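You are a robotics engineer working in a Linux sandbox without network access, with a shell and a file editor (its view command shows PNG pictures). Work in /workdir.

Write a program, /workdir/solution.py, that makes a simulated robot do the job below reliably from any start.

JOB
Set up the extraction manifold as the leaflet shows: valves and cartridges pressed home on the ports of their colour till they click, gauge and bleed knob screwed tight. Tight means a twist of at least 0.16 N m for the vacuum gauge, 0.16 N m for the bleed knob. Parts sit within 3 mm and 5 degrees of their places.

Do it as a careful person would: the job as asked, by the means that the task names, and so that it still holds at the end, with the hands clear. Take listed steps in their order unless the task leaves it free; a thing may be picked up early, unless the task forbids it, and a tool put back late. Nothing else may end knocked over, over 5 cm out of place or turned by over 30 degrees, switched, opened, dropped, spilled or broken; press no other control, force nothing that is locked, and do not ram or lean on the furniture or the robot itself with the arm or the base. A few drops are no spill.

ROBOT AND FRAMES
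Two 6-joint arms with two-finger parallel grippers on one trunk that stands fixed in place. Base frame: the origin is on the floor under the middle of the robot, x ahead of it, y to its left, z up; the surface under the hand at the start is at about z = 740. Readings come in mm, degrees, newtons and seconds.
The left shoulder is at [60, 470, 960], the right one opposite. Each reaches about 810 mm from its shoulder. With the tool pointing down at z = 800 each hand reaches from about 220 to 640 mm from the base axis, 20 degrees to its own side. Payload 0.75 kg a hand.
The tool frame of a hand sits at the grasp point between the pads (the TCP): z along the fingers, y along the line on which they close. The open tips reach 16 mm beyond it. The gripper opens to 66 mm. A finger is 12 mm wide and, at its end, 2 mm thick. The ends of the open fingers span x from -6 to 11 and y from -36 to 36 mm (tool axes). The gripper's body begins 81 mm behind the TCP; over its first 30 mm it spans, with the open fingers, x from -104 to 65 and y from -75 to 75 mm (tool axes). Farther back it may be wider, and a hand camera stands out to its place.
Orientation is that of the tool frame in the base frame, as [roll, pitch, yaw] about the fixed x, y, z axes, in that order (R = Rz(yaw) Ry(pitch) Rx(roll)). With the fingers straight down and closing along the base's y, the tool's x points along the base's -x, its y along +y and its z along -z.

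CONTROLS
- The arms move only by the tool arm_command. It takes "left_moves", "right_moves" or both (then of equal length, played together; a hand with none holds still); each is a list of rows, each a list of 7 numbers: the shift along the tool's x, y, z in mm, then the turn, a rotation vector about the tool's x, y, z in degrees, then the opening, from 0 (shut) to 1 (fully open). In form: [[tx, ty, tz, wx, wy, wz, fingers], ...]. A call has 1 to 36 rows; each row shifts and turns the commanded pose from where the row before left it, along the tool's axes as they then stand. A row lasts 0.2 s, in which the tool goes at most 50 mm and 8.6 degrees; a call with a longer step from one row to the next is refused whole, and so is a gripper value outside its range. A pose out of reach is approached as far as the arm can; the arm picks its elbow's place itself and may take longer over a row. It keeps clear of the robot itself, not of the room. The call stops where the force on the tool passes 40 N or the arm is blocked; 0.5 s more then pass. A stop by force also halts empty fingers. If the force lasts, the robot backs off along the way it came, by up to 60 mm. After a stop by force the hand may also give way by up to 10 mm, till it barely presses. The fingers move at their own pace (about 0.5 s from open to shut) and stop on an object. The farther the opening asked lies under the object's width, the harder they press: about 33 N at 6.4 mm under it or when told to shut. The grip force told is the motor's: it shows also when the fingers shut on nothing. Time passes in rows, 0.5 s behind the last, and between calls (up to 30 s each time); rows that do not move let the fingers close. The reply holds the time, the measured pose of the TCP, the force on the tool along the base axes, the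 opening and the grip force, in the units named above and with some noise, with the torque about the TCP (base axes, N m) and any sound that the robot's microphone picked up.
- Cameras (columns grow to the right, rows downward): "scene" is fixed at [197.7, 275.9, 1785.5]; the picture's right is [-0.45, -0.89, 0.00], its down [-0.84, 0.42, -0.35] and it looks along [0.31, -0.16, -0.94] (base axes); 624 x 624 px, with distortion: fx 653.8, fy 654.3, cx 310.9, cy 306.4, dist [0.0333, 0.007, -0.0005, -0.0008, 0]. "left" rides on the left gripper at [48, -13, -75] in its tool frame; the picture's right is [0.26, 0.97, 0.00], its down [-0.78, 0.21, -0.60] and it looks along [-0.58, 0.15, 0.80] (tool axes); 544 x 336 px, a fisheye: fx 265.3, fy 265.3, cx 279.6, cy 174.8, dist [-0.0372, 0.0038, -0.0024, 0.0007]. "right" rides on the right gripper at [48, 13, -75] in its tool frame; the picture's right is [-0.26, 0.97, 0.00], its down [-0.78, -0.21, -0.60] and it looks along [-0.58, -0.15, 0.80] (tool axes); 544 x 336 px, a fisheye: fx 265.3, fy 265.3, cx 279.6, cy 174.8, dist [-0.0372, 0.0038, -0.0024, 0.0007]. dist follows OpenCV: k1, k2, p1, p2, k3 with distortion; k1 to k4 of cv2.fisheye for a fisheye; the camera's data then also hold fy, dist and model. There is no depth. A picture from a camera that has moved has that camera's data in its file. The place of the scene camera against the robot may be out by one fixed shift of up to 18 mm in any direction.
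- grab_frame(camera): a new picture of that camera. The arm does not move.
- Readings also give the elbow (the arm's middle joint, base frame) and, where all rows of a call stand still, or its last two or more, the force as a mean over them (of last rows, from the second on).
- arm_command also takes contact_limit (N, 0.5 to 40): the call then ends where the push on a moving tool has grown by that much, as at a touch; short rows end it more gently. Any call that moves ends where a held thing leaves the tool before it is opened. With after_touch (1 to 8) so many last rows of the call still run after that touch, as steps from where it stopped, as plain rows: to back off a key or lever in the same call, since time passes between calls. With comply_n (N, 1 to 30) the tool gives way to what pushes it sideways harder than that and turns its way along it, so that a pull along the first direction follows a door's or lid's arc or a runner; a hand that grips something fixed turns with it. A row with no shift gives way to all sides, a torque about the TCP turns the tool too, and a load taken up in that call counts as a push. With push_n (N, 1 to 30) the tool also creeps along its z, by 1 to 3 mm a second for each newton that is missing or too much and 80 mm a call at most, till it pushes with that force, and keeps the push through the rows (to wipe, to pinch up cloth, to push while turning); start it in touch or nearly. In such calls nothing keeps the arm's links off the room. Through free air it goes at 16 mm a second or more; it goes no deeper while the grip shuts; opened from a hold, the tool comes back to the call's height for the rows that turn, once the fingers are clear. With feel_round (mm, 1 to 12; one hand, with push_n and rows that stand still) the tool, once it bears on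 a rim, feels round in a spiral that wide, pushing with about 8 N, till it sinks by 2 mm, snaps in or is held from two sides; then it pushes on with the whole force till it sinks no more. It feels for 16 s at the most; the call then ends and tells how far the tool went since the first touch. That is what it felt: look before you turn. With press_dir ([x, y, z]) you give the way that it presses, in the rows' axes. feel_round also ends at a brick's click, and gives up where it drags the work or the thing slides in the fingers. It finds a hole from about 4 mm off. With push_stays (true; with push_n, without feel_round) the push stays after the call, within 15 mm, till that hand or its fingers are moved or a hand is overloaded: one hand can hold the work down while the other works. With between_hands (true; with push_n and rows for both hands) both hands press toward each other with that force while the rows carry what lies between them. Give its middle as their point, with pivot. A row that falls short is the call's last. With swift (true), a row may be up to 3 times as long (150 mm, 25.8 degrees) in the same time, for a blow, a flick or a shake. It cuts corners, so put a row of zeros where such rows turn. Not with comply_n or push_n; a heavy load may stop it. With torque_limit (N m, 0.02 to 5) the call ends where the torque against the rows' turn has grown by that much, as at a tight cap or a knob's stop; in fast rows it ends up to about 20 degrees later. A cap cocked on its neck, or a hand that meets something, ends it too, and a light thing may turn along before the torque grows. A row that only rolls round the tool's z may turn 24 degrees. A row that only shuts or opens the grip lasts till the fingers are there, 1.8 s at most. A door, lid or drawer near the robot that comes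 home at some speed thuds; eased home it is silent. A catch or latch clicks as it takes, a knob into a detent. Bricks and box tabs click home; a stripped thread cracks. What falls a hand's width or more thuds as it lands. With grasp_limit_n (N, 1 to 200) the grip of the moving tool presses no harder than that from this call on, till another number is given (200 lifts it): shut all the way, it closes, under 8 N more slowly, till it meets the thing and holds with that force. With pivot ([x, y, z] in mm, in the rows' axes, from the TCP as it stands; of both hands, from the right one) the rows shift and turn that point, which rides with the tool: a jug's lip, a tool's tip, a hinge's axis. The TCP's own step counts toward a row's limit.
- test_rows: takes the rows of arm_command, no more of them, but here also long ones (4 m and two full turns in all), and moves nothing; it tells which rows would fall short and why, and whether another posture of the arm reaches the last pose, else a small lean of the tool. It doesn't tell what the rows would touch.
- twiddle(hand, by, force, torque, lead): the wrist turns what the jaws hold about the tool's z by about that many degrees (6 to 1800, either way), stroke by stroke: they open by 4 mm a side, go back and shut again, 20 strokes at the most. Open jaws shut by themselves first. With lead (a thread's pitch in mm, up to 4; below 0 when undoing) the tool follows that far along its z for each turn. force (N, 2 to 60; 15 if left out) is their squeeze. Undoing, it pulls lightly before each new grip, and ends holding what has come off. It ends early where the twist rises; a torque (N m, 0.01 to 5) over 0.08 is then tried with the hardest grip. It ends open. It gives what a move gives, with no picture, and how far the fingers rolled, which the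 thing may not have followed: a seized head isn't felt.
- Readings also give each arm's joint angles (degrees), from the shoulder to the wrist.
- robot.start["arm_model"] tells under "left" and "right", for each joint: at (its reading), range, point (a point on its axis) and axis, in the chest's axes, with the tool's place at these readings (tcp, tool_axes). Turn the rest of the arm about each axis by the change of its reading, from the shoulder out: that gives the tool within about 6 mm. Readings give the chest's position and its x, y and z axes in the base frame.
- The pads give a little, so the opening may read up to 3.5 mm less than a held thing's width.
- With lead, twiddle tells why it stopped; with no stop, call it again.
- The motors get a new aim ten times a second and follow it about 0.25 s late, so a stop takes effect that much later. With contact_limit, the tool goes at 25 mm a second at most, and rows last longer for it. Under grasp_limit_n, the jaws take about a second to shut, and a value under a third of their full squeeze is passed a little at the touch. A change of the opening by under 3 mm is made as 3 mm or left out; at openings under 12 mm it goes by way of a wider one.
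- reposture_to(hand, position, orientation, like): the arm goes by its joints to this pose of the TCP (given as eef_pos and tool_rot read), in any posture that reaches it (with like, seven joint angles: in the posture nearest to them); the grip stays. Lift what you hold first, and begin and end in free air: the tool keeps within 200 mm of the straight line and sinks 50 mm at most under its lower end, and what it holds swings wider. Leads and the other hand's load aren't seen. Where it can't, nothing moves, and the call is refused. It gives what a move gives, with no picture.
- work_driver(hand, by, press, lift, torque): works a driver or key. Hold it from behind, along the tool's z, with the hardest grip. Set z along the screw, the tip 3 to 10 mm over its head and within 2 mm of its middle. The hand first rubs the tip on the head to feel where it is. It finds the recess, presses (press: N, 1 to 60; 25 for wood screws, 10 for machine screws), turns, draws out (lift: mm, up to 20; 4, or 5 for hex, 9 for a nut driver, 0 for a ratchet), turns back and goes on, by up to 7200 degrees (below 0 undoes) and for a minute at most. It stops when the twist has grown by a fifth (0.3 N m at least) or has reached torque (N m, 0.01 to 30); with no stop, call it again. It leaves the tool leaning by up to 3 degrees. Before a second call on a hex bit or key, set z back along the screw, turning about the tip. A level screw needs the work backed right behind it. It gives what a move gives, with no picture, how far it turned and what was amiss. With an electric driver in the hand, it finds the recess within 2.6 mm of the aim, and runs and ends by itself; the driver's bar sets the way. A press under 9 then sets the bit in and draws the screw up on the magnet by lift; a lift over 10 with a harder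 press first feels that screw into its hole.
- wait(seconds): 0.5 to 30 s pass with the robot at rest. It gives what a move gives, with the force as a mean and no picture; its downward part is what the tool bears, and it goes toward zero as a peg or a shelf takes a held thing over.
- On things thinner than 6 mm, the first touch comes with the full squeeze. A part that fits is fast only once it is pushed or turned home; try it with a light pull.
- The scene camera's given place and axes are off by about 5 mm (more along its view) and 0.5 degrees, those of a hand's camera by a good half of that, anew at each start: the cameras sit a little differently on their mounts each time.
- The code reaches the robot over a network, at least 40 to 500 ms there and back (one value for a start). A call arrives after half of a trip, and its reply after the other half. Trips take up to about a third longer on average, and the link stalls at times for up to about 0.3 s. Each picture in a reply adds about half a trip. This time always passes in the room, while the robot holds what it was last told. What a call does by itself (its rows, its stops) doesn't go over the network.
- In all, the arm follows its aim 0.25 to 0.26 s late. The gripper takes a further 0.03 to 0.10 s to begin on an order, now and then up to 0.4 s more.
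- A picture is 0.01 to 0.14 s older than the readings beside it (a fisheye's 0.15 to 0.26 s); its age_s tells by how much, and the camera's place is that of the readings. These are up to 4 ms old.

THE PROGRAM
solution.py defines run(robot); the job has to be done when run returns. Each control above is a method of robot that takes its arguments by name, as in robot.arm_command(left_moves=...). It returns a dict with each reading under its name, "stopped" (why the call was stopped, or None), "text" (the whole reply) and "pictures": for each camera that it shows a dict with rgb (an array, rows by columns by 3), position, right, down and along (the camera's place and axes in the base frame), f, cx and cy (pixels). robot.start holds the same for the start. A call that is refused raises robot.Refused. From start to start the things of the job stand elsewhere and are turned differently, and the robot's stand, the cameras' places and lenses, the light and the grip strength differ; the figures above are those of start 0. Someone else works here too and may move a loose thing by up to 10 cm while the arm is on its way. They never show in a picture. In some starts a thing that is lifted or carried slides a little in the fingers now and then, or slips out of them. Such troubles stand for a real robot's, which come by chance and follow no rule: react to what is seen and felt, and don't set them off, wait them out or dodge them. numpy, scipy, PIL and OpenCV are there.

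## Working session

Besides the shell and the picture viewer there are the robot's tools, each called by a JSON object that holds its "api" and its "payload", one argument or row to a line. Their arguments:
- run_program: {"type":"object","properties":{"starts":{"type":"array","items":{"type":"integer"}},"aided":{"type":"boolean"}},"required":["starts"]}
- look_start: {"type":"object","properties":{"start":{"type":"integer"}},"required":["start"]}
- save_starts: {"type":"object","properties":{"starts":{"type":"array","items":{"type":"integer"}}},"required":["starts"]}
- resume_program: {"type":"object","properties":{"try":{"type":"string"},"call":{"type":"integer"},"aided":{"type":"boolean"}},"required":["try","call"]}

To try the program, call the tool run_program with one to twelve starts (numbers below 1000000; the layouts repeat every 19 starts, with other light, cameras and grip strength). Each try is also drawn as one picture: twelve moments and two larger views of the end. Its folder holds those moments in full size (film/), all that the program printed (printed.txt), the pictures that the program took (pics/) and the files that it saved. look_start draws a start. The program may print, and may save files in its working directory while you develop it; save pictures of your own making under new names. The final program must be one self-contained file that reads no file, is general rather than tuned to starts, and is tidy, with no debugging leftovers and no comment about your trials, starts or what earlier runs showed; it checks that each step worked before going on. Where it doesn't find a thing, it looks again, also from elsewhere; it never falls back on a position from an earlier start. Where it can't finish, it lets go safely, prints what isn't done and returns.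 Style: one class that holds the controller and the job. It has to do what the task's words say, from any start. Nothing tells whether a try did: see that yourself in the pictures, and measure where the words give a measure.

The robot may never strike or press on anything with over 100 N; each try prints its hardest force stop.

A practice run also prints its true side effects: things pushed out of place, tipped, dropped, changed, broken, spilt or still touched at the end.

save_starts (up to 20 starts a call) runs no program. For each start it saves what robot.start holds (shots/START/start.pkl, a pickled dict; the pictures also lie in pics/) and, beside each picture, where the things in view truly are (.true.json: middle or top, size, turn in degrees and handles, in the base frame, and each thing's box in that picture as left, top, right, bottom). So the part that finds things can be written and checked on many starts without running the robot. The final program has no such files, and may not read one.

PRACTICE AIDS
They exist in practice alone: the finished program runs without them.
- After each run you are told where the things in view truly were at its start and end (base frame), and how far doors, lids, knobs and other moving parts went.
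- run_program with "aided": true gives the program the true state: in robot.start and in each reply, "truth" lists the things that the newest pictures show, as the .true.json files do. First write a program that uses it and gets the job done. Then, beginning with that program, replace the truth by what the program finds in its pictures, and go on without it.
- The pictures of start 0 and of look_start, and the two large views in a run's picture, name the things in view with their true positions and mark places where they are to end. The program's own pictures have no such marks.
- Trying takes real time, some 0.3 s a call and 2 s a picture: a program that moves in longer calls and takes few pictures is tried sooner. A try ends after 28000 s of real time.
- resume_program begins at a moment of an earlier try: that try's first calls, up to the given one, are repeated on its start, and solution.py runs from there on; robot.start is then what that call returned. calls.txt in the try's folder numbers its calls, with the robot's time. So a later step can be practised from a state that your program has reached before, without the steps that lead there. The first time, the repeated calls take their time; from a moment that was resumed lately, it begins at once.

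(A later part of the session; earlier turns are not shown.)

```bash
cd /workdir && cat p_geom.py p_cam.py p_fit.py p_hand.py p_things.py
```

```text
import itertools

import cv2
import numpy as np
from scipy.spatial.transform import Rotation

UP = np.array([0.0, 0.0, 1.0])
TABLE = 740.0


# ---------------------------------------------------------------- poses (4 x 4, mm)

def unit(v):
    v = np.asarray(v, float)
    return v / np.maximum(np.linalg.norm(v, axis=-1, keepdims=True), 1e-12)


def frame(place=(0, 0, 0), axes=np.eye(3)):
    pose = np.eye(4)
    pose[:3, :3], pose[:3, 3] = axes, place
    return pose


def turn(vector):
    return cv2.Rodrigues(np.asarray(vector, float))[0]


def turn_of(axes):
    return Rotation.from_matrix(axes[:3, :3]).as_rotvec()


def upright(place, yaw=0.0):
    return frame(place, turn(UP * np.radians(yaw)))


def yaw_of(pose):
    return float(np.degrees(np.arctan2(pose[1, 0], pose[0, 0])))


def wrap(angle, period=360.0):
    return (angle + period / 2) % period - period / 2


def inverse(pose):
    return frame(-pose[:3, :3].T @ pose[:3, 3], pose[:3, :3].T)


def carry(pose, points):
    return np.asarray(points, float) @ pose[:3, :3].T + pose[:3, 3]


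def shifted(pose, by):
    return frame(by) @ pose


def twisted(pose, twist, about):
    """The pose shifted by twist[:3] and turned by twist[3:] round a point."""
    axes = turn(twist[3:])
    return frame(about + twist[:3] - axes @ about, axes) @ pose


def gap_between(a, b):
    """The twist that takes pose a to pose b, round a's origin."""
    return np.r_[b[:3, 3] - a[:3, 3], turn_of(b[:3, :3] @ a[:3, :3].T)]


def nudged(pose, twist):
    """The pose moved by a twist given in its own axes."""
    return pose @ frame(twist[:3], turn(twist[3:]))


def lever(a, b):
    """Takes a twist round pose a's origin to the same twist round pose b's origin."""
    matrix = np.eye(6)
    matrix[:3, 3:] = np.cross(np.eye(3), b[:3, 3] - a[:3, 3]).T
    return matrix


def spin(pose):
    """Takes a twist in the pose's own axes to the outer axes."""
    return np.kron(np.eye(2), pose[:3, :3])


def blend(a, b, share):
    return twisted(a, gap_between(a, b) * share, a[:3, 3])


def tool_pose(place, heading, lean):
    """A tool with a level closing line that leans from straight down toward a heading."""
    heading, lean = np.radians([heading, lean])
    z = np.array([np.sin(lean) * np.cos(heading), np.sin(lean) * np.sin(heading), -np.cos(lean)])
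    y = np.array([-np.sin(heading), np.cos(heading), 0.0])
    return frame(place, np.stack([np.cross(y, z), y, z], 1))


def heading_of(tool):
    return float(np.degrees(np.arctan2(-tool[0, 1], tool[1, 1])))


def square_up(axes):
    u, _, v = np.linalg.svd(np.asarray(axes, float))
    return u @ v


def doubt(shift, turn_degrees):
    """Covariance of a twist with independent shifts (mm) and turns."""
    return np.diag(np.r_[np.broadcast_to(shift, 3), np.radians(np.broadcast_to(turn_degrees, 3))] ** 2 + 1e-12)


# ---------------------------------------------------------------- an arm's joints (radians)

def make_chain(model, chest):
    real = [0, 1, 3, 4, 5, 6]
    points = carry(chest, np.array(model["point"])[real])
    tool = chest @ frame(model["tcp"], square_up(np.array(model["tool_axes"]).T))
    return {"real": real, "at": np.radians(model["at"])[real], "range": np.radians(model["range"])[real],
            "points": points, "axes": unit(np.array(model["axis"])[real]) @ chest[:3, :3].T, "tool": tool,
            "shoulder": points[1], "wrist": carry(inverse(tool), points[4]),
            "links": (np.linalg.norm(points[2] - points[1]), np.linalg.norm(points[4] - points[2]))}


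def forward(chain, joints):
    """The tool's pose and its twist for a turn of each joint."""
    pose, axes, points = np.eye(4), [], []
    for axis, point, angle in zip(chain["axes"], chain["points"], joints - chain["at"]):
        axes.append(pose[:3, :3] @ axis)
        points.append(carry(pose, point))
        swing = turn(axis * angle)
        pose = pose @ frame(point - swing @ point, swing)
    pose = pose @ chain["tool"]
    return pose, np.vstack([np.cross(axes, pose[:3, 3] - np.array(points)).T, np.transpose(axes)])


def backward(chain, goal, joints):
    """The joints for a pose, nearest to the given ones."""
    scale = np.array([1, 1, 1, 150, 150, 150.0])
    for _ in range(40):
        pose, rates = forward(chain, joints)
        miss, rates = gap_between(pose, goal) * scale, rates * scale[:, None]
        if np.abs(miss).max() < 2e-3:
            break
        step = np.linalg.solve(rates.T @ rates + 4 * np.eye(6), rates.T @ miss)
        joints = joints + step / max(1.0, np.abs(step).max() / 0.3)
    return joints


# ---------------------------------------------------------------- pictures

def make_view(picture):
    """A picture made ready for measuring: lens, given pose and colours with the cast taken out."""
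    rgb = picture["rgb"].astype(np.float32)
    light = rgb.mean(2)
    plain = (light > np.percentile(light, 60)) & (np.ptp(rgb, axis=2) < 0.35 * light) & (light < 250)
    grey = np.median(rgb[plain], 0) if plain.sum() > 500 else rgb.mean((0, 1)) + 1
    axes = square_up(np.stack([picture["right"], picture["down"], picture["along"]], 1))
    return {"image": rgb / grey.astype(np.float32), "rgb": picture["rgb"],
            "pose": frame(picture["position"], axes), "fisheye": picture.get("model") == "fisheye",
            "f": np.array([picture["f"], picture.get("fy", picture["f"])]),
            "centre": np.array([picture["cx"], picture["cy"]]),
            "dist": np.array(picture.get("dist", np.zeros(5)), float),
            "free": np.ones(light.shape, bool)}


def project(view, points):
    """Pixels of points given in the camera's frame."""
    xy, z, k = points[..., :2], points[..., 2:], view["dist"]
    if view["fisheye"]:
        r = np.maximum(np.linalg.norm(xy, axis=-1, keepdims=True), 1e-9)
        a = np.arctan2(r, z)
        a2 = np.minimum(a * a, 2.5)
        flat = xy / r * a * (1 + a2 * (k[0] + a2 * (k[1] + a2 * (k[2] + a2 * k[3]))))
    else:
        p = xy / np.maximum(z, 1e-3)
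        x, y = p[..., 0], p[..., 1]
        r2 = np.minimum(x * x + y * y, 3.0)
        flat = p * (1 + r2 * (k[0] + r2 * (k[1] + r2 * k[4])))[..., None] + np.stack(
            [2 * k[2] * x * y + k[3] * (r2 + 2 * x * x), k[2] * (r2 + 2 * y * y) + 2 * k[3] * x * y], -1)
    return flat * view["f"] + view["centre"]


def sight(view, pixels):
    """Unit rays, in the camera's frame, through pixels."""
    flat = (np.asarray(pixels, float) - view["centre"]) / view["f"]
    guess = flat.copy()
    for _ in range(8):
        if view["fisheye"]:
            a = np.maximum(np.linalg.norm(guess, axis=-1, keepdims=True), 1e-9)
            rays = np.concatenate([guess / a * np.sin(a), np.cos(a)], -1)
        else:
            rays = unit(np.concatenate([guess, np.ones_like(guess[..., :1])], -1))
        guess += flat - (project(view, rays) - view["centre"]) / view["f"]
    return rays


def sample(image, pixels):
    shape = pixels.shape[:-1]
    flat = pixels.reshape(-1, 2).astype(np.float32)
    grid = np.zeros((-(-max(len(flat), 1) // 1024) * 1024, 2), np.float32)
    grid[:len(flat)] = flat
    values = cv2.remap(image, grid.reshape(-1, 1024, 2), None, cv2.INTER_LINEAR, borderMode=cv2.BORDER_REPLICATE)
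    return values.reshape(len(grid), -1)[:len(flat)].reshape(shape + image.shape[2:])


def is_free(view, pixels):
    rows, columns = view["free"].shape
    u, v = np.rint(pixels[..., 0]).astype(int), np.rint(pixels[..., 1]).astype(int)
    inside = (u > 1) & (u < columns - 2) & (v > 1) & (v < rows - 2)
    return inside & view["free"][np.clip(v, 0, rows - 1), np.clip(u, 0, columns - 1)]


# ---------------------------------------------------------------- outlines and their fit to a picture
# An outline is a table of edge points. Columns: place, tangent, outward direction, the normals of two
# faces that must both look at the camera, and the colour step from outside to inside ("tone").

WIDEST = 110  # the farthest that an outline is slid, in pixels


def edge_table(place, tangent, outward, first, second, tone):
    return np.hstack(np.broadcast_arrays(place, unit(tangent), unit(outward), first, second, unit(tone)))


def stroke(a, b, outward, first, second, tone, step=5.0):
    a, b = np.array(a, float), np.array(b, float)
    count = max(2, int(np.linalg.norm(b - a) / step + 0.37))
    return edge_table(a + np.outer((np.arange(count) + 0.5) / count, b - a), b - a, outward, first, second, tone)


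def level_edge(out, side):
    """Outward direction and facing normals of a level edge: any (0), near the camera (1) or far from it (-1)."""
    return (out - 3 * UP, out, out) if side > 0 else (out - side * UP, UP, -out if side else UP)


def circle(x, y, z, radius, tone, side=0, count=24):
    a = (np.arange(count) + 0.5) * 2 * np.pi / count
    out = np.stack([np.cos(a), np.sin(a), 0 * a], 1)
    return edge_table(out * radius + [x, y, z], np.cross(UP, out), *level_edge(out, side), tone)


def oblong(x0, x1, y0, y1, z, tone, side=0, step=5.0):
    corners = np.array([[x0, y0, z], [x1, y0, z], [x1, y1, z], [x0, y1, z]], float)
    return np.vstack([stroke(a, b, *level_edge(unit(np.cross(b - a, UP)), side), tone, step)
                      for a, b in zip(corners, np.roll(corners, -1, 0))])


def posts(x0, x1, y0, y1, z0, z1, tone, step=5.0):
    """The upright edges of a box, where they are part of its silhouette."""
    parts = []
    for x, nx in ((x0, np.array([-1.0, 0, 0])), (x1, np.array([1.0, 0, 0]))):
        for y, ny in ((y0, np.array([0, -1.0, 0])), (y1, np.array([0, 1.0, 0]))):
            parts += [stroke([x, y, z0], [x, y, z1], nx + ny, s * nx, -s * ny, tone, step) for s in (1, -1)]
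    return np.vstack(parts)


def shape(edges, walls=(), boxes=(), drums=(), glass=()):
    """Fixed edges, round walls (x, y, radius, z0, z1, tone) and solids; all but glass ones hide edges."""
    return {"edges": np.vstack(edges), "walls": list(walls), "boxes": list(boxes), "drums": list(drums),
            "glass": list(glass)}


def joined(model, parts):
    """A model with upright parts (model, place) standing in it."""
    whole = {key: list(value) for key, value in model.items()}
    whole["edges"] = np.vstack([model["edges"]] + [part["edges"] + np.r_[at, np.zeros(15)] for part, at in parts])
    for part, (x, y, z) in parts:
        for key in ("walls", "drums"):
            whole[key] += [(a + x, b + y, r, z0 + z, z1 + z, *rest) for a, b, r, z0, z1, *rest in part[key]]
        whole["boxes"] += [tuple(np.array(box) + np.repeat([x, y, z], 2)) for box in part["boxes"]]
    return whole


def hidden(model, eye, points):
    """Which points lie behind one of the model's solids."""
    way = points - eye
    way = np.where(np.abs(way) < 1e-6, 1e-6, way)
    end = 1 - 1.0 / np.linalg.norm(way, axis=1)
    behind = np.zeros(len(points), bool)
    for box in model["boxes"]:
        low, high = (np.array(box[0::2]) + 0.2 - eye) / way, (np.array(box[1::2]) - 0.2 - eye) / way
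        behind |= np.minimum(low, high).max(1).clip(0) < np.minimum(np.maximum(low, high).min(1), end)
    for x, y, radius, z0, z1 in model["drums"]:
        off = eye[:2] - [x, y]
        a, b = (way[:, :2] ** 2).sum(1), way[:, :2] @ off
        root = np.sqrt(np.maximum(b * b - a * (off @ off - (radius - 0.3) ** 2), 0))
        low, high = (z0 + 0.2 - eye[2]) / way[:, 2], (z1 - 0.2 - eye[2]) / way[:, 2]
        enter = np.maximum((-b - root) / a, np.minimum(low, high)).clip(0)
        behind |= enter < np.minimum(np.minimum((-b + root) / a, np.maximum(low, high)), end)
    return behind


def visible_edges(model, eye):
    parts = [model["edges"]]
    for x, y, radius, z0, z1, tone in model["walls"]:
        off = eye[:2] - [x, y]
        distance = np.linalg.norm(off)
        if distance > 1.3 * radius:
            for sign in (1, -1):
                a = np.arctan2(off[1], off[0]) + sign * np.arccos(radius / distance)
                out = np.array([np.cos(a), np.sin(a), 0])
                foot, face = out * radius + [x, y, 0], np.append(unit(off), 0)
                parts.append(stroke(foot + UP * z0, foot + UP * z1, out, face, face, tone, 2.5))
    table = np.vstack(parts)
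    to_eye = unit(eye - table[:, :3])
    table = table[((to_eye * table[:, 9:12]).sum(1) > 0.02) & ((to_eye * table[:, 12:15]).sum(1) > 0.02)]
    return table[~hidden(model, eye, table[:, :3])]


def draw_outline(view, model, pose):
    """The edges that the view should show: their table, pixels and outward directions in the picture."""
    to_camera = inverse(view["pose"]) @ pose
    table = visible_edges(model, inverse(to_camera)[:3, 3])
    pixels, along, out = (project(view, carry(to_camera, table[:, :3] + 0.2 * way))
                          for way in (0, table[:, 3:6], table[:, 6:9]))
    normal = unit((along - pixels)[:, ::-1] * [1, -1])
    normal *= np.sign((normal * (out - pixels)).sum(1))[:, None]
    keep = is_free(view, pixels)
    return table[keep], pixels[keep], normal[keep]


def find_edges(view, pixels, normal, tone, window):
    """How far along each normal the nearest strong step of the wanted tone lies, and if there is one."""
    steps = np.arange(-window - 1.5, window + 1.6, 0.5)
    line = pixels[:, None] + steps[:, None] * normal[:, None]
    across = normal[:, None, ::-1] * [1, -1]
    level = np.einsum("nkc,nc->nk", sum(sample(view["image"], line + s * across) for s in (-1, 0, 1)) / 3, tone)
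    drop = level[:, :-4] - level[:, 4:]
    mid, at = drop[:, 1:-1], steps[3:-3]
    peak = (mid >= drop[:, :-2]) & (mid >= drop[:, 2:]) & (mid > 0.035) & is_free(view, line[:, 3:-3])
    merit = np.where(peak, np.sqrt(np.abs(mid)) * np.exp(-(at / (window + 0.5)) ** 2), 0)
    best, rows = merit.argmax(1), np.arange(len(pixels))
    before, top, after = drop[rows, best], drop[rows, best + 1], drop[rows, best + 2]
    return at[best] + 0.25 * (after - before) / np.maximum(2 * top - before - after, 1e-6), merit.max(1) > 0


def pixel_rates(view, pose, points):
    """Change of each point's pixel for a twist of the pose round its origin (n x 2 x 6)."""
    to_camera, world = inverse(view["pose"]), carry(pose, points)
    pixels = project(view, carry(to_camera, world))
    slide = np.stack([project(view, carry(to_camera, world + 0.05 * way)) - pixels for way in np.eye(3)], 2) / 0.05
    return np.concatenate([slide, np.cross((world - pose[:3, 3])[:, None], slide)], 2)


def agreement(view, tone, way):
    """A padded map of how well each pixel's surroundings show a step of this tone in one of 16 directions."""
    maps = view.setdefault("maps", {})
    if tone not in maps:
        dy, dx = np.gradient(cv2.GaussianBlur(view["image"] @ np.float32(tone), (0, 0), 1.0))
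        weight = view["free"] / (np.hypot(dx, dy) + 0.012)
        maps[tone] = dx * weight, dy * weight
    if (tone, way) not in maps:
        angle = way * np.pi / 8
        agree = np.maximum(-maps[tone][0] * np.cos(angle) - maps[tone][1] * np.sin(angle), 0)
        maps[tone, way] = np.pad((255 * agree ** 4).astype(np.uint16), WIDEST)
    return maps[tone, way]


def search(view, model, guesses, radius):
    """Slides each guess's outline over the picture; gives (score, guess, pixel shift), best first."""
    results, radius = [], int(min(radius, WIDEST))
    for guess in guesses:
        table, pixels, normal = draw_outline(view, model, guess)
        if len(table) < 8:
            continue
        total = np.zeros((2 * radius + 1, 2 * radius + 1), np.uint16)
        chosen = np.unique(np.linspace(0, len(table) - 1, 150).astype(int))
        ways = np.rint(np.arctan2(normal[chosen, 1], normal[chosen, 0]) * 8 / np.pi).astype(int) % 16
        corners = np.rint(pixels[chosen]).astype(int) + WIDEST - radius
        for tone, way, (u, v) in zip(table[chosen, 15:].tolist(), ways.tolist(), corners.tolist()):
            total += agreement(view, tuple(tone), way)[v:v + 2 * radius + 1, u:u + 2 * radius + 1]
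        v, u = np.unravel_index(total.argmax(), total.shape)
        results.append((total[v, u] / 255 / (len(chosen) + 12), guess, np.array([u, v], float) - radius))
    return sorted(results, key=lambda result: -result[0])


def fit(view, model, centre, prior, guess, shift):
    """Fits a pose to the picture's edges, from a shifted guess. Gives it with its covariance and its support."""
    pose, hold = guess, np.linalg.inv(prior)
    table, pixels, _ = draw_outline(view, model, guess)
    for _ in range(3):
        rates = pixel_rates(view, pose, table[:, :3]).reshape(-1, 6)
        miss = (pixels + shift - project(view, carry(inverse(view["pose"]) @ pose, table[:, :3]))).ravel()
        trust = 3.0 / (len(table) + 1)
        step = np.linalg.solve(trust * rates.T @ rates + hold, trust * rates.T @ miss + hold @ gap_between(pose, centre))
        pose = twisted(pose, step, pose[:3, 3])
    for window in (6, 5, 4, 3, 2, 1.5, 1.5):
        table, pixels, normal = draw_outline(view, model, pose)
        if len(table) < 8:
            return None
        miss, found = find_edges(view, pixels, normal, table[:, 15:], window)
        rates = np.einsum("nk,nkj->nj", normal, pixel_rates(view, pose, table[:, :3]))
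        back, step = gap_between(pose, centre), np.zeros(6)
        for scale in (window / 2, window / 3, window / 4):
            weight = found / (1 + ((miss - rates @ step) / max(scale, 0.6)) ** 2) ** 2 / max(scale, 1.2) ** 2
            evidence = rates.T @ (rates * weight[:, None])
            step = np.linalg.solve(evidence + hold, rates.T @ (weight * miss) + hold @ back)
        pose = twisted(pose, step, pose[:3, 3])
    good, away = found & (np.abs(miss - rates @ step) < 1.0), gap_between(pose, centre)
    return {"pose": pose, "doubt": np.linalg.inv(evidence + hold), "share": good.mean(), "count": int(good.sum()),
            "surprise": away @ hold @ away}


def best_fit(fits):
    return max(filter(None, fits), key=lambda one: one["count"] * one["share"] - 0.5 * one["surprise"], default=None)


def locate(view, model, centre, prior):
    """Tries the shapes that the outline may have under the prior, and fits the most promising ones."""
    points = draw_outline(view, model, centre)[0][:, :3]
    if len(points) < 8:
        return None
    root = np.linalg.cholesky(prior)
    moves = pixel_rates(view, centre, points) @ root
    _, sizes, ways = np.linalg.svd((moves - moves.mean(0)).reshape(-1, 6) / np.sqrt(len(points)), full_matrices=False)
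    pitch = 2.5
    while np.prod(2 * np.rint(2.5 * sizes / pitch) + 1) > 300:
        pitch *= 1.15
    grids = [np.arange(-n, n + 1) * pitch / max(size, 1e-6) for size, n in zip(sizes, np.rint(2.5 * sizes / pitch))]
    guesses = [twisted(centre, root @ ways.T @ sigmas, centre[:3, 3])
               for sigmas in itertools.product(*grids) if np.linalg.norm(sigmas) < 3.6]
    ranked = search(view, model, guesses, 3.2 * np.linalg.norm(moves.mean(0), 2) + 2)
    return best_fit(fit(view, model, centre, prior, guess, shift)
                    for _, guess, shift in ranked[:4] + [(0, centre, np.zeros(2))])


# ---------------------------------------------------------------- the gripper (tool frame; y counts outward from a pad)

FULL_GAP = 66.0
PINCH = np.array([3.5, 0.0, 11.0])
FINGER = [[(0.5, 0, 17), (8.7, 0, 17), (0.5, 2.7, 17), (8.2, 2.7, 17), (-20.2, 5.1, -36), (20, 4.5, -30),
           (15, 16, -15), (-14, 19, -25), (18, 20, -30)],
          [(-20.2, 5.1, -36), (20, 4.5, -30), (18, 20, -30), (-14, 19, -25), (-33, 8, -56), (30, 6, -46),
           (30, 24, -47), (-33, 26, -56), (32, 7, -55), (32, 25, -56), (26, 5, -39), (26, 22, -41)],
          [(x, y, z) for x in (-21, 21) for y in (6, 32) for z in (-56, -81)]]
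BODY = [(-30, 30, -75, 75, -125, -81), (-104, -30, -26, 26, -135, -81), (35, 68, -30, 30, -100, -66),
        (-38, 38, -38, 38, -215, -125)]


def finger_points(points, side, gap):
    return (np.array(points, float) + [0, gap / 2, 0]) * [1, side, 1]


def finger_outline(gap):
    edges = []
    for side in (1, -1):
        a, b, c, d, e, f = finger_points([(8.69, 0.1, 17), (0.49, 0.1, 17), (-2.53, 0.33, 14), (-20.16, 5.1, -36),
                                          (8.64, 2.64, 15), (14.49, 15.13, -14)], side, gap)
        inner, front = np.array([0, -side, 0.1]), np.array([1, 0, -1.0])
        edges += [stroke(a, b, [0, -side, 1], inner, inner, DARK, 1.5),
                  stroke(c, d, [-1, -side, 0], inner, inner, DARK, 2.5),
                  stroke(e, f, [1, side, 1], front, front, DARK, 2.0)]
    return shape(edges)


def blank_out(view, points, margin=2):
    """Takes the convex hull of points (camera frame) out of the view's usable area."""
    mask = np.zeros(view["free"].shape, np.uint8)
    hull = cv2.convexHull(np.rint(project(view, points).clip(-2000, 2000)).astype(np.int32))
    cv2.fillConvexPoly(mask, hull, 1)
    cv2.polylines(mask, [hull], True, 1, 2 * margin + 1)
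    view["free"] = view["free"] & (mask == 0)
    view.pop("maps", None)


def hull_points(corners, pitch):
    """Points along all lines between the corners."""
    corners = np.array(corners, float)
    lines = [np.linspace(a, b, 2 + int(np.linalg.norm(b - a) / pitch)) for a, b in itertools.combinations(corners, 2)]
    points = np.vstack(lines)
    return points[np.unique(np.rint(points / pitch), axis=0, return_index=True)[1]]


def box_corners(box):
    return list(itertools.product(box[0:2], box[2:4], box[4:6]))


FINGER_CLOUD = np.vstack([np.vstack([piece, hull_points(piece, pitch)]) for piece, pitch in zip(FINGER, (5, 10, 14))])
BODY_CLOUD = np.vstack([np.vstack([box_corners(box), hull_points(box_corners(box), 22)]) for box in BODY])


def hand_points(gap):
    return np.vstack([finger_points(FINGER_CLOUD, 1, gap), finger_points(FINGER_CLOUD, -1, gap), BODY_CLOUD])


def distance_to(model, points):
    """The least distance from points (in the model's frame) to its solids; below zero inside."""
    beyond = [np.abs(points - np.reshape(box, (3, 2)).mean(1)) - np.diff(np.reshape(box, (3, 2)))[:, 0] / 2
              for box in model["boxes"] + model["glass"]]
    beyond += [np.stack([np.hypot(points[:, 0] - x, points[:, 1] - y) - radius,
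                         np.abs(points[:, 2] - (z0 + z1) / 2) - (z1 - z0) / 2], 1) for x, y, radius, z0, z1 in model["drums"]]
    return min((np.linalg.norm(out.clip(0), axis=1) + np.minimum(out.max(1), 0)).min() for out in beyond)


def height_of(model):
    return max(solid[-1] for solid in model["boxes"] + model["drums"] + model["glass"])


def pinch_pose(point, heading, lean):
    return tool_pose(point, heading, lean) @ frame(-PINCH)


def backed_off(goal, height):
    """A pose that much higher, from which the hand's camera sees what the goal pinches."""
    return shifted(goal, UP * height - np.append(goal[:2, 2], 0) / -goal[2, 2] * max(height - 35, 0))


# ---------------------------------------------------------------- the kit (origin in the middle of each foot, z up)

LIGHT, DARK = (1, 1, 1), (-1, -1, -1)
HUES = {"red": (1, -0.55, -0.45), "yellow": (0.55, 0.35, -0.9), "green": (-0.9, 0.85, 0.05), "blue": (-0.7, -0.25, 0.95)}
ON_WHITE = {"red": (-0.3, -1, -1), "yellow": (-0.1, -0.35, -1), "green": (-1, -0.5, -0.85), "blue": (-1, -0.7, -0.15)}
BRASS = HUES["yellow"]
PORTS = {"red": -75.0, "yellow": -35.0, "green": 35.0, "blue": 75.0}
ROW = (-69.0, -23.0, 23.0, 69.0)
FLOOR, RIM, BLOCK_TOP, STUD_TOP, LID_TOP, RACK_TOP, HOLE_FLOOR = 11.0, 104.0, 47.3, 58.0, 19.0, 30.0, 5.0
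STUDS = {"knob": (143.5, -33.6, 3.55), "gauge": (143.5, 33.4, 4.4)}


def opposite(tone):
    return tuple(-value for value in tone)


def dark_slab(x0, x1, y0, y1, top):
    sides = (x0, x1, y0, y1)
    return shape([oblong(*sides, top, DARK, -1), oblong(*sides, 0, DARK, 1), oblong(*sides, top, LIGHT, 1),
                  posts(*sides, 0, top, DARK)], boxes=[(*sides, 0, top)])


def tank_shape():
    outer, inner, block = (-108, 108, -48.2, 48.2), (-100, 100, -40.2, 40.2), (108, 166.8, -49.6, 49.6)
    edges = [oblong(*outer, RIM, DARK, -1), oblong(*outer, RIM - 1.9, DARK, 1), oblong(*inner, RIM, LIGHT, 1),
             oblong(*inner, RIM - 1.9, LIGHT, -1), oblong(*block, BLOCK_TOP, DARK, -1), oblong(*block, 0, DARK, 1),
             posts(*block, 0, BLOCK_TOP, DARK)]
    for x, y, radius in STUDS.values():
        edges += [circle(x, y, STUD_TOP, radius, BRASS, -1, 14), circle(x, y, BLOCK_TOP, radius, BRASS, 1, 14)]
    studs = [(*stud, BLOCK_TOP, STUD_TOP) for stud in STUDS.values()]
    glass = [(-108, -100, -48, 48, 0, RIM), (100, 108, -48, 48, 0, RIM), (-108, 108, -48, -40, 0, RIM),
             (-108, 108, 40, 48, 0, RIM)]
    seal = [(*wall[:4], RIM - 1.9, RIM) for wall in glass]
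    return shape(edges, [(*stud, BRASS) for stud in studs], [(*block, 0, BLOCK_TOP)] + seal, studs, glass)


def rack_shape():
    edges = [oblong(-98, 98, -38, 38, RACK_TOP, LIGHT)] + [circle(x, 0, RACK_TOP - 1.5, 11.6, DARK) for x in PORTS.values()]
    return shape(edges, (), [(-98, 98, -38, 38, 0, RACK_TOP - 1.5)], [(0, 0, 5.5, RACK_TOP, 82), (0, 0, 8.5, 64, 82)])


def lid_shape():
    handle = (-6.4, 6.4, -24.5, 24.5)
    edges = [oblong(-111, 111, -51, 51, LID_TOP, LIGHT), oblong(*handle, 40.3, DARK, -1),
             oblong(*handle, LID_TOP, DARK, 1), posts(*handle, LID_TOP, 40.3, DARK)]
    for colour, x in PORTS.items():
        edges += [circle(x, 0, LID_TOP, 13.25, ON_WHITE[colour]), circle(x, 0, LID_TOP, 4.5, opposite(ON_WHITE[colour]), 0, 10)]
    return shape(edges, boxes=[(*handle, LID_TOP, 40), (-111, 111, -51, 51, 8, LID_TOP)])


def vial_shape():
    edges = [circle(0, 0, 72, 10.8, DARK, -1), circle(0, 0, 45.8, 10.9, LIGHT, 1), circle(0, 0, 58.3, 10.9, DARK, 1),
             circle(0, 0, 0, 10.8, DARK, 1)]
    return shape(edges, [(0, 0, 10.85, 58.3, 72, DARK), (0, 0, 10.85, 1, 45.8, DARK)], drums=[(0, 0, 11, 0, 72)])


def valve_shape(colour):
    hue = HUES[colour]
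    edges = [circle(0, 0, 31, 8.2, hue, -1, 20), circle(0, 0, 31, 8.2, LIGHT, 1, 20), circle(0, 0, 31, 2.64, DARK, 0, 8),
             circle(0, 0, 10.3, 8.2, hue, 1, 20)]
    return shape(edges, [(0, 0, 8.2, 10.3, 31, hue)], drums=[(0, 0, 8.3, 9, 31)])


def cartridge_shape(colour):
    hue = HUES[colour]
    edges = [circle(0, 0, 75, 10.4, LIGHT), circle(0, 0, 75, 5.9, DARK, 0, 16), circle(0, 0, 33.2, 7.8, hue, 1, 20),
             circle(0, 0, 63.8, 7.8, opposite(hue), 1, 20)]
    return shape(edges, [(0, 0, 7.8, 33.2, 63.8, hue)], drums=[(0, 0, 7.8, 9, 75), (0, 0, 10.4, 73, 75)])


def gauge_shape():
    return shape([circle(0, 0, 33, 19.3, LIGHT, 0, 40), circle(0, 0, 33, 2.0, DARK, 0, 10)], drums=[(0, 0, 22, 10, 33)])


def knob_shape():
    return shape([circle(0, 0, 19, 12.6, BRASS, -1, 32), circle(0, 0, 0, 12.6, BRASS, 1, 32)],
                 [(0, 0, 12.8, 0, 19, BRASS)], drums=[(0, 0, 13, 0, 19)])


def kit():
    """Every thing's shape, and for those packed in a holder, the holder and the place in it."""
    things = {"tank": tank_shape(), "rack": rack_shape(), "lid": lid_shape(), "gauge": gauge_shape(), "knob": knob_shape(),
              "stand": dark_slab(-95.3, 95.3, -20.8, 20.8, 17.7), "tray": dark_slab(-90, 90, -47.2, 47.2, 17.6)}
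    packed = {}
    for number, (x, valve, cartridge) in enumerate(zip(ROW, ("yellow", "blue", "red", "green"), ("green", "red", "blue", "yellow"))):
        for name, model, holder, at in ((f"vial {number + 1}", vial_shape(), "stand", (x, 0, 6)),
                                        (f"{valve} valve", valve_shape(valve), "tray", (x, -25, 9)),
                                        (f"{cartridge} cartridge", cartridge_shape(cartridge), "tray", (x, 25, 9))):
            things[name], packed[name] = model, (holder, at)
    return things, packed


OWNERS = {"tank": "left", "rack": "left", "stand": "left", "lid": "left", "tray": "right", "gauge": "right", "knob": "right"}
# How each kind of thing is held: height of the pinch, width there, least lean, straight lift and straight drop.
HOLDS = {"rack": {"at": 73, "width": 16, "lean": 16, "lift": 20, "drop": 106},
         "vial": {"at": 64, "width": 22, "lean": 16, "lift": 22, "drop": 40},
         "knob": {"at": 12, "width": 26, "lean": 16, "lift": 20, "drop": 20},
         "gauge": {"at": 25, "width": 44, "lean": 16, "lift": 20, "drop": 20},
         "lid": {"at": 31, "width": 13, "lean": 16, "lift": 20, "drop": 20},
         "valve": {"at": 21, "width": 16.5, "lean": 20, "lift": 20, "drop": 20},
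         "cartridge": {"at": 38, "width": 15.6, "lean": 20, "lift": 20, "drop": 20}}
WEIGHTS = {"lid": 4.3, "rack": 2.5, "gauge": 0.6}
```

```bash
cd /workdir && cat p_core.py p_move.py p_job.py
```

```text
# ---------------------------------------------------------------- the controller and the job

HANDS = ("left", "right")
SIDE = {"left": 1, "right": -1}
REACH, EASY_REACH = 586.0, 552.0  # from shoulder to wrist


class Trouble(Exception):
    """A step did not go as planned."""


class ManifoldJob:
    """Keeps one estimate of arms, cameras and things, moves the arms by it and does the leaflet's steps."""

    def __init__(self, robot):
        self.robot, self.now, self.heard = robot, robot.start, ""
        self.shapes, self.packed = kit()
        self.nodes, self.spread, self.arms = {}, np.zeros((0, 0)), {}
        chest = frame(self.now["chest position"], square_up(np.transpose(self.now["chest axes"])))
        for hand in HANDS:
            chain = make_chain(self.now["arm_model"][hand], chest)
            read = self.read_pose(hand)
            given = inverse(read) @ make_view(self.now["pictures"][hand])["pose"]
            self.arms[hand] = {"chain": chain, "joints": chain["at"], "seen at": chain["at"], "given": given,
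                               "command": shifted(read, 5 * UP), "opening": 1.0, "offsets": np.zeros(6),
                               "slot": self.new_slot(np.diag(np.radians([0.9, 0.7, 0.9, 2.3, 2, 2.3]) ** 2))}
            about = lever(frame(chain["shoulder"]), np.eye(4))
            self.add(hand + " base", None, np.eye(4), about @ doubt(2.5, 0.3) @ about.T)
            self.add(hand, hand + " base", np.eye(4), doubt(0.8, 0.25))
            self.add(hand + " camera", hand, given, doubt(3.2, 0.3))
        self.add("scene camera", None, make_view(self.now["pictures"]["scene"])["pose"], doubt(10, 0.5))
        self.take_in(self.now)

    # ------------------------------------------------------------ the estimate: a tree of poses with one covariance

    def new_slot(self, spread):
        size = len(self.spread)
        self.spread = np.pad(self.spread, (0, 6))
        self.spread[size:, size:] = spread
        return slice(size, size + 6)

    def add(self, name, parent, local, spread):
        """Puts a thing at a pose on its parent, forgetting what was known about it."""
        slot = self.nodes[name]["slot"] if name in self.nodes else self.new_slot(spread)
        self.spread[slot], self.spread[:, slot] = 0, 0
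        self.spread[slot, slot] = spread
        self.nodes[name] = {"parent": parent, "local": local, "slot": slot}

    def loosen(self, name, spread):
        slot = self.nodes[name]["slot"]
        self.spread[slot, slot] += spread

    def trace(self, name):
        """A node's pose, and its twist for each error in the estimate."""
        if name is None:
            return np.eye(4), np.zeros((6, len(self.spread)))
        node = self.nodes[name]
        pose, rates = self.trace(node["parent"])
        if name in self.arms:
            arm = self.arms[name]
            link, joint_rates = forward(arm["chain"], arm["joints"] + arm["offsets"])
            rates = lever(pose, pose @ link) @ rates
            rates[:, arm["slot"]] += spin(pose) @ joint_rates
            pose = pose @ link
        rates = lever(pose, pose @ node["local"]) @ rates
        pose = pose @ node["local"]
        rates[:, node["slot"]] += spin(pose)
        return pose, rates

    def pose(self, name):
        return self.trace(name)[0]

    def relation(self, name, other):
        """Both poses, and the twist of the first against the other for each error in the estimate."""
        (pose, rates), (base, base_rates) = self.trace(name), self.trace(other)
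        return pose, base, rates - lever(base, pose) @ base_rates

    def hand_to(self, name, parent, spread):
        """From now on the thing rides with another parent."""
        pose, base, link = self.relation(name, parent)
        node, change = self.nodes[name], np.eye(len(self.spread))
        change[node["slot"]] = spin(pose).T @ link
        self.spread = change @ self.spread @ change.T
        node["parent"], node["local"] = parent, inverse(base) @ pose
        self.loosen(name, spread)

    def correct(self, change):
        for node in self.nodes.values():
            node["local"] = nudged(node["local"], change[node["slot"]])
        for arm in self.arms.values():
            arm["offsets"] = arm["offsets"] + change[arm["slot"]]

    def children(self, parent):
        return [name for name, node in self.nodes.items() if node["parent"] == parent and name in self.shapes]

    def things(self):
        return [name for name in self.nodes if name in self.shapes]

    def held(self, hand):
        return next(iter(self.children(hand)), None)

    # ------------------------------------------------------------ looking

    def snap(self, camera):
        """A new picture, with the fingers masked and the arm's joints brought up to its moment."""
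        view = make_view(self.robot.grab_frame(camera=camera)["pictures"][camera])
        view["camera"] = camera + " camera"
        if camera in self.arms:
            arm, slot = self.arms[camera], self.nodes[camera]["slot"]
            arm["joints"] = backward(arm["chain"], view["pose"] @ inverse(arm["given"]), arm["joints"])
            keep = 0.97 * np.exp(-np.linalg.norm(arm["joints"] - arm["seen at"]) / np.radians(60))
            arm["seen at"] = arm["joints"]
            self.nodes[camera]["local"] = blend(np.eye(4), self.nodes[camera]["local"], keep)
            self.spread[slot] *= keep
            self.spread[:, slot] *= keep
            self.loosen(camera, (1 - keep ** 2) * doubt(0.8, 0.25))
            view["free"] = cv2.erode(cv2.blur(view["rgb"].max(2), (3, 3)), np.ones((7, 7), np.uint8)) > 3
            view["lens"] = view["free"]
            to_camera = inverse(self.nodes[view["camera"]]["local"])
            for side, piece in itertools.product((1, -1), FINGER):
                blank_out(view, carry(to_camera, finger_points(hull_points(piece, 20), side, self.gap(camera))))
                blank_out(view, carry(to_camera, finger_points(piece, side, self.gap(camera))))
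        return view

    def outline(self, view, name):
        """The edges of a thing, and of what is packed in it, that nothing hides from the view's camera."""
        inside = [child for child in self.children(name) if name in ("stand", "tray")]
        model = joined(self.shapes[name], [(self.shapes[child], self.nodes[child]["local"][:3, 3]) for child in inside])
        pose, eye = self.pose(name), self.pose(view["camera"])[:3, 3]
        table = visible_edges(model, carry(inverse(pose), eye))
        for other in self.things():
            if other != name and other not in inside:
                back = inverse(self.pose(other))
                table = table[~hidden(self.shapes[other], carry(back, eye), carry(back @ pose, table[:, :3]))]
        return shape([table])

    def measure(self, view, name, least=0.6, model=None, leeway=None):
        """Fits a thing's outline in a view and, if enough of it is found, corrects the estimate.

        The leeway is how far it may have moved unnoticed; it is granted if that fits clearly better."""
        model = model or self.outline(view, name)
        pose, view["pose"], link = self.relation(name, view["camera"])
        prior = link @ self.spread @ link.T + (doubt(0.08, 0.04) if view["fisheye"] else doubt(1.0, 0.2))
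        found = locate(view, model, pose, prior)
        if leeway is not None and (found is None or found["share"] < 0.9):
            wide = prior + spin(pose) @ leeway @ spin(pose).T
            moved = locate(view, model, pose, wide)
            if moved and moved["share"] >= least and (found is None or moved["count"] > 1.12 * found["count"] + 2):
                self.loosen(name, leeway)
                found, prior = moved, wide
        if found is None or found["share"] < least or found["count"] < 14 or found["surprise"] > 45:
            return False
        gain = self.spread @ link.T @ np.linalg.inv(prior)
        seen = inverse(view["pose"]) @ found["pose"]
        for _ in range(3 if view["fisheye"] else 1):
            self.correct(gain @ gap_between(self.pose(name), self.pose(view["camera"]) @ seen))
        self.spread -= gain @ (prior - found["doubt"]) @ gain.T
        self.spread = (self.spread + self.spread.T) / 2
        return True

    def slip(self, name, shift, turn_degrees):
        """The doubt of a held thing that may have slid and pivoted between the pads."""
        local = self.nodes[name]["local"]
        rates = spin(local).T @ lever(frame(PINCH), local)
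        return rates @ doubt([shift, 0.1 * shift, shift], turn_degrees) @ rates.T

    def sight_fingers(self, hand):
        """Finds where the hand's camera truly sits, from the fingers in its picture."""
        view = self.snap(hand)
        view["free"] = view["lens"]
        return self.measure(view, hand, 0.8, finger_outline(self.gap(hand)))

    def find(self, view, name, hand):
        """Searches the scene picture for a thing, all over the table within a hand's reach."""
        view["pose"] = self.pose(view["camera"])
        model = joined(self.shapes[name], [(self.shapes[part], at) for part, (holder, at) in self.packed.items()
                                           if holder == name and self.nodes.get(part, {"parent": name})["parent"] == name])
        shoulder = self.arms[hand]["chain"]["shoulder"]
        places = [(x, y, TABLE) for x in np.arange(260, 900, 110) for y in np.arange(-715, 720, 110)
                  if np.hypot(x - shoulder[0], y - shoulder[1]) < 820 and SIDE[hand] * y < 640]
        yaws = {"knob": [0], "gauge": [0], "rack": range(-180, 0, 5), "stand": range(-180, 0, 5)}.get(name, range(-180, 180, 5))
        reach = 85 * view["f"][0] / np.linalg.norm(view["pose"][:3, 3] - [500, 0, TABLE])
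        ranked = search(view, model, [upright(place, yaw) for place in places for yaw in yaws], reach)
        prior, fits = doubt([60, 60, 8], [0.5, 0.5, 6]), []
        for _, guess, shift in ranked[:12]:
            fits.append(fit(view, model, guess, prior, guess, shift))
        found = best_fit(fits)
        if found is None or found["share"] < 0.55:
            return False
        eye, at = view["pose"][:3, 3], found["pose"][:3, 3]
        at = eye + (at - eye) * (TABLE - eye[2]) / (at[2] - eye[2])
        self.add(name, None, upright(at, yaw_of(found["pose"])), doubt([20, 20, 0.3], [0.1, 0.1, 4]))
        for part, (holder, at) in self.packed.items():
            if holder == name and part not in self.nodes:
                self.add(part, name, frame(at), doubt([0.3, 0.3, 0.1], 0.4))
        return self.measure(view, name, 0.5)

    # ------------------------------------------------------------ readings

    def read_pose(self, hand):
        return frame(self.now[hand + "_eef_pos"], Rotation.from_euler("xyz", self.now[hand + "_tool_rot"], degrees=True).as_matrix())

    def gap(self, hand):
        return self.now[hand + "_finger_gap"]

    def take_in(self, reply):
        self.now = reply
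        self.heard += reply["text"]
        for hand, arm in self.arms.items():
            arm["joints"] = backward(arm["chain"], self.read_pose(hand), np.radians(reply[hand + "_joint angles"])[arm["chain"]["real"]])

    # ------------------------------------------------------------ moving (poses are true ones, as far as they are known)

    def joints_for(self, hand, goal, near=None):
        """The joint readings at which the tool is at the goal."""
        arm = self.arms[hand]
        local = inverse(self.pose(hand + " base")) @ goal @ inverse(self.nodes[hand]["local"])
        return backward(arm["chain"], local, (arm["joints"] if near is None else near) + arm["offsets"]) - arm["offsets"]

    def outreach(self, hand, goal):
        """The way from the shoulder to where the wrist would be."""
        chain = self.arms[hand]["chain"]
        return carry(goal, chain["wrist"]) - carry(self.nodes[hand + " base"]["local"], chain["shoulder"])

    def stretch(self, hand, goal):
        return np.linalg.norm(self.outreach(hand, goal))

    def bend(self, hand, goal):
        """How many degrees the tool would be off the forearm's line, or off the side where the wrist flips."""
        out, (upper, fore) = self.outreach(hand, goal), self.arms[hand]["chain"]["links"]
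        far, ahead = np.linalg.norm(out), unit(out * [1, 1, 0])
        slope = np.arcsin(out[2] / far) - np.arccos(min((far ** 2 + fore ** 2 - upper ** 2) / (2 * far * fore), 1))
        under = goal[:3, 2] @ (np.sin(slope) * ahead - np.cos(slope) * UP)
        aside = abs(goal[:3, 2] @ np.cross(UP, ahead))
        return np.degrees(np.arcsin(min(np.hypot(under, aside) if under > 0 else max(aside + 0.3 * under, 0), 1)))

    def drawn_in(self, hand, goal, reach=REACH):
        """The goal, moved level toward the shoulder as far as needed to reach it."""
        out = self.outreach(hand, goal)
        spare = np.sqrt(max(reach ** 2 - out[2] ** 2, 0)) - np.linalg.norm(out[:2])
        return shifted(goal, min(spare, 0) * np.append(unit(out[:2]), 0))

    def slack(self, hand, joints):
        """How far each joint sags from its aim, and how far friction makes it trail."""
        chain = self.arms[hand]["chain"]
        pose, rates = forward(chain, joints)
        wrist, body, tip = (-(lever(pose, pose @ frame(point)) @ rates)[2] for point in (chain["wrist"], (0, 0, -100), PINCH))
        load = 0.00981 * (0.7 * wrist + 0.9 * body)
        load[1] += 0.00981 * (wrist[1] - wrist[2])
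        return (np.radians(load * [0, 0.12, 0.05, 0, 0, 0] + 0.00033 * WEIGHTS.get(self.held(hand), 0) * tip),
                np.radians([0.17, 0.57 + 0.05 * abs(load[1]), 0.9 - 0.11 * abs(load[2]), 0.1, 0.2, 0.2]))

    def send(self, hand, steps, **options):
        """Plays a row for each step: an aim for the joints, a new opening in mm, or None to hold still."""
        arm, rows = self.arms[hand], []
        for step in steps:
            if np.isscalar(step):
                arm["opening"] = float(np.clip(step / FULL_GAP, 0, 1))
            start = arm["command"]
            goal = forward(arm["chain"], step)[0] if np.ndim(step) else start
            twist = gap_between(start, goal)
            count = int(max(np.linalg.norm(twist[:3]) / 48, np.linalg.norm(twist[3:]) / np.radians(8.5))) + 1
            for share in np.arange(1, count + 1) / count:
                part = inverse(arm["command"]) @ blend(start, goal, share)
                row = np.round(np.r_[part[:3, 3], np.degrees(turn_of(part))], 4)
                rows.append([*row.tolist(), arm["opening"]])
                arm["command"] = nudged(arm["command"], np.r_[row[:3], np.radians(row[3:])])
        for first in range(0, len(rows), 36):
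            self.take_in(self.robot.arm_command(**{hand + "_moves": rows[first:first + 36]}, **options))
            if self.now["stopped"] or "out of reach" in self.now["text"]:
                arm["command"] = self.read_pose(hand)
                return self.now["stopped"] or "out of reach"
        return None

    def follow(self, hand, steps, **options):
        """Like send, but through poses, with sag and friction made up for. Leaves the joints at rest."""
        arm = self.arms[hand]
        joints, aims, resting = arm["joints"], [], True
        for step in steps:
            if not np.ndim(step):
                aims.append(step)
                resting = True
                continue
            before, joints = joints, self.joints_for(hand, step, joints)
            sag, drag = self.slack(hand, joints)
            push = drag * np.clip((joints - before) / np.radians(0.04), -1, 1)
            if resting and len(steps) > 1:
                aims.append(before - sag + push)
            aims.append(joints - sag + push)
            resting = False
        stopped = self.send(hand, aims + [None, None, joints - sag], **options)
        if not stopped:
            believed = backward(arm["chain"], arm["command"], arm["joints"])
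            arm["command"] = forward(arm["chain"], believed + 0.4 * np.clip(arm["joints"] - joints, -0.02, 0.02))[0]
        return stopped

    def glide(self, hand, *goals, pace=30.0, opening=None, **options):
        """Takes the wrist along straight lines to the goals, easing in and out."""
        wrist, poses = frame(self.arms[hand]["chain"]["wrist"]), []
        for start, goal in zip([self.pose(hand), *goals], goals):
            twist = gap_between(start, goal)
            count = int(1.4 * max(np.linalg.norm(twist[:3]), 280 * np.linalg.norm(twist[3:])) / pace) + 1
            shares = (1 - np.cos(np.pi * np.arange(1, count + 1) / count)) / 2
            shares = 0.75 * shares + 0.25 * np.arange(1, count + 1) / count
            poses += [blend(start @ wrist, goal @ wrist, share) @ inverse(wrist) for share in shares]
        return self.follow(hand, poses if opening is None else [opening, *poses], **options)

    def settle(self, hand, goal, point=PINCH, within=0.5, tries=6):
        """Corrects the tool until a point on it is where the goal has it. Gives what it still misses by."""
        for attempt in range(tries + 1):
            miss = carry(goal, point) - carry(self.pose(hand), point)
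            if attempt == tries or np.linalg.norm(miss * [1, 1, 0.4]) < within or self.glide(hand, goal, pace=8):
                break
        return miss

    def trim(self, hand, goal, point=PINCH, within=0.5, tries=8):
        """Nudges the command sideways until a point on the tool is over where the goal has it."""
        arm = self.arms[hand]
        for attempt in range(tries + 1):
            miss = (carry(goal, point) - carry(self.pose(hand), point)) * [1, 1, 0]
            if attempt == tries or np.linalg.norm(miss) < within:
                return np.linalg.norm(miss)
            self.send(hand, [backward(arm["chain"], shifted(arm["command"], 0.6 * miss), arm["joints"])])

    def rise(self, hand, height):
        """Lifts the tool. A stretched arm moves its shoulder and then its elbow: together, their friction reads as a blow."""
        start, arm = self.pose(hand), self.arms[hand]
        if self.stretch(hand, start) < EASY_REACH + 12:
            return self.glide(hand, shifted(start, UP * height), pace=8)
        joints, aims = arm["joints"], []
        for shoulder, elbow in ((-6.0 - height / 11, -0.2), (0.2, 11.0)):
            change = np.radians([0, shoulder, elbow, 0, -shoulder - elbow, 0])
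            for share in np.linspace(0, 1, 10):
                sag, drag = self.slack(hand, joints + share * change)
                aims.append(joints + share * change - sag + 0.7 * drag * np.sign(change))
            joints = joints + change
        return self.send(hand, aims + [None, joints - sag])

    def set_fingers(self, hand, opening, **options):
        self.send(hand, [opening], **options)

    def travel(self, hand, goal, **options):
        """Goes over everything on the table to a pose in free air."""
        start, held = self.pose(hand), self.held(hand)
        top = max([TABLE + RIM] + [self.pose(name)[2, 3] + height_of(self.shapes[name]) for name in self.things() if name != held])
        level = top + 30 + (start[2, 3] - self.pose(held)[2, 3] if held else 20)
        ways = [self.drawn_in(hand, shifted(pose, UP * (level - pose[2, 3]))) for pose in (start, goal) if pose[2, 3] < level - 5]
        if np.linalg.norm((goal - start)[:2, 3]) < 50:
            ways = []
        ends = [shifted(pose, UP * max(level - pose[2, 3], 0)) for pose in (start, goal)]
        if min(self.bend(hand, blend(*ends, share)) for share in np.linspace(0.1, 0.9, 9)) < 10:
            middle = blend(*ends, 0.5)
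            ways = [ends[0], tool_pose(middle[:3, 3], heading_of(middle), 0), ends[1]]
        if self.glide(hand, *ways, self.drawn_in(hand, goal), **options):
            raise Trouble(f"the {hand} arm was stopped on its way")

    def park(self, hand):
        shoulder = self.arms[hand]["chain"]["shoulder"]
        heading = SIDE[hand] * 70
        goal = upright(shoulder, heading) @ tool_pose((200, 0, 70), 0, 0)
        if np.linalg.norm((goal - self.pose(hand))[:3, 3]) > 40:
            self.travel(hand, tool_pose(shoulder + [230, 0, 70], 0, 0))
            self.glide(hand, goal, pace=45)

    # ------------------------------------------------------------ finding things

    def survey(self):
        for hand in HANDS:
            self.park(hand)
            for opening in (FULL_GAP, 30):
                self.set_fingers(hand, opening)
                self.sight_fingers(hand)
        view = self.snap("scene")
        for name, hand in OWNERS.items():
            if not self.find(view, name, hand):
                raise Trouble(f"the {name} was not found")

    def look(self, hand, *names):
        """Measures things in a new picture of a hand's camera, the held one first. Gives those that were seen."""
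        view, held, seen = self.snap(hand), self.held(hand), []
        if held:
            self.loosen(held, self.slip(held, 0.1, 0.15))
            if self.measure(view, held, leeway=self.slip(held, 2.0, 4.0)):
                seen.append(held)
        return seen + [name for name in names if self.measure(view, name)]

    # ------------------------------------------------------------ planning a hold

    def room(self, goal, gap, places):
        """The least distance from the hand to the table and to the things at these places."""
        points = carry(goal, hand_points(gap))
        return min([points[:, 2].min() - TABLE] + [distance_to(self.shapes[name], carry(inverse(pose), points))
                                                   for name, pose in places.items()
                                                   if np.linalg.norm((pose - goal)[:3, 3]) < 330])

    def rate_hold(self, hand, point, heading, lean, lift, gap, places):
        goal = pinch_pose(point, heading, lean)
        stretch = max(self.stretch(hand, goal), self.stretch(hand, shifted(goal, UP * lift)))
        bend = min(self.bend(hand, backed_off(goal, height)) for height in (0, 60, 120))
        if stretch > REACH or bend < 11:
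            return -100.0
        way = point - self.arms[hand]["chain"]["shoulder"]
        askew = abs(wrap(heading - np.degrees(np.arctan2(way[1], way[0]))))
        return min(self.room(goal, gap, places), 7) - 0.02 * askew - 0.08 * max(stretch - EASY_REACH, 0) - 0.25 * max(22 - bend, 0)

    def plan(self, hand, name, target):
        """Picks the lean and both headings with most room and least lean, for taking a thing to a target."""
        hold, source = HOLDS[name.split()[0] if "vial" in name else name.split()[-1]], self.pose(name)
        places = {other: self.pose(other) for other in self.things() if other != name}
        ends = [(carry(source, UP * hold["at"]), hold["lift"], hold["width"] + 12), (carry(target, UP * hold["at"]), hold["drop"], hold["width"] + 6)]
        options = []
        for lean in range(hold["lean"], 62, 4):
            def rate(end, heading):
                return self.rate_hold(hand, end[0], heading, lean, end[1], end[2], places)
            if name == "lid":
                pairs = [(yaw_of(source) + side, yaw_of(target) + side) for side in (90, -90)]
            elif name == "rack":
                pairs = [(heading + wrap(yaw_of(source) - yaw_of(target), 180), heading) for heading in range(-70, 71, 5)]
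            else:
                pairs = [[max(range(-85, 86, 5), key=lambda heading: rate(end, heading)) for end in ends]]
            options += [(rate(ends[0], first) + rate(ends[1], second) - 0.08 * lean, lean, first, second) for first, second in pairs]
        score, lean, first, second = max(options)
        if score < -20:
            raise Trouble(f"the {name} is out of reach")
        return {**hold, "lean": lean, "from": first - yaw_of(source), "to": second, "score": score}

    # ------------------------------------------------------------ picking up and putting down

    def pick(self, hand, name, hold):
        parent = self.nodes[name]["parent"]
        mark = parent if parent in ("stand", "tray") else name

        def goal():
            return pinch_pose(carry(self.pose(name), UP * hold["at"]), hold["from"] + yaw_of(self.pose(name)), hold["lean"])

        above = height_of(self.shapes[name]) - hold["at"] + 14
        self.travel(hand, backed_off(goal(), above + 70), opening=FULL_GAP)
        for height in (above + 25, above):
            if mark not in self.look(hand, mark):
                raise Trouble(f"the {mark} is not where it was")
            self.glide(hand, self.drawn_in(hand, backed_off(goal(), height), REACH + 8), pace=15, opening=hold["width"] + 12 if height == above else None)
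        self.look(hand, mark)
        self.glide(hand, goal(), pace=8)
        self.look(hand, mark)
        self.settle(hand, goal(), within=1.0, tries=3)
        self.trim(hand, goal(), within=0.8, tries=4)
        self.set_fingers(hand, 0)
        if abs(self.gap(hand) - hold["width"] + 1.5) > 3:
            raise Trouble(f"the {name} is not in the fingers")
        self.hand_to(name, hand, doubt([0.6, 0.6, 0.3], [0.5, 0.5, 1.5]))
        self.look(hand)
        self.rise(hand, hold["lift"])
        self.look(hand)

    def goal_for(self, hand, target, heading):
        """The tool's pose at which the held thing is at the target; a round thing may be turned to suit the heading."""
        name = self.held(hand)
        goal = target @ inverse(self.nodes[name]["local"])
        off = heading - heading_of(goal)
        off = {"lid": 0, "rack": 180 * np.rint(off / 180)}.get(name, off)
        return target @ upright((0, 0, 0), off) @ inverse(self.nodes[name]["local"])

    def rehearse(self, hand, hold, base, at):
        """Measures the base thing with the empty hand from where the held thing will hide it."""
        for back, rise in ((70, 40), (35, 0), (0, 0)):
            goal = pinch_pose(carry(self.pose(base), at) + UP * (hold["at"] + hold["drop"] + rise), hold["to"], hold["lean"])
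            self.travel(hand, shifted(goal, -back * unit(goal[:3, 2] * [1, 1, 0])), opening=FULL_GAP)
            self.look(hand, base)

    def bring(self, hand, hold, base, at, marks):
        """Brings the held thing just over its place on a base thing."""
        def goal(height):
            return shifted(self.goal_for(hand, self.pose(base) @ frame(at), hold["to"]), UP * height)

        self.travel(hand, backed_off(goal(hold["drop"]), 60))
        self.look(hand, *marks)
        self.glide(hand, goal(hold["drop"]), pace=12)
        self.look(hand, *marks)
        return goal

    def let_go(self, hand, base, hold):
        name = self.held(hand)
        self.set_fingers(hand, hold["width"] + 6)
        self.hand_to(name, base, doubt(1.0, 1.5))
        self.glide(hand, self.drawn_in(hand, shifted(self.pose(hand), UP * 45)), pace=8)
        self.glide(hand, self.drawn_in(hand, backed_off(self.pose(hand), 45)), opening=FULL_GAP)
```

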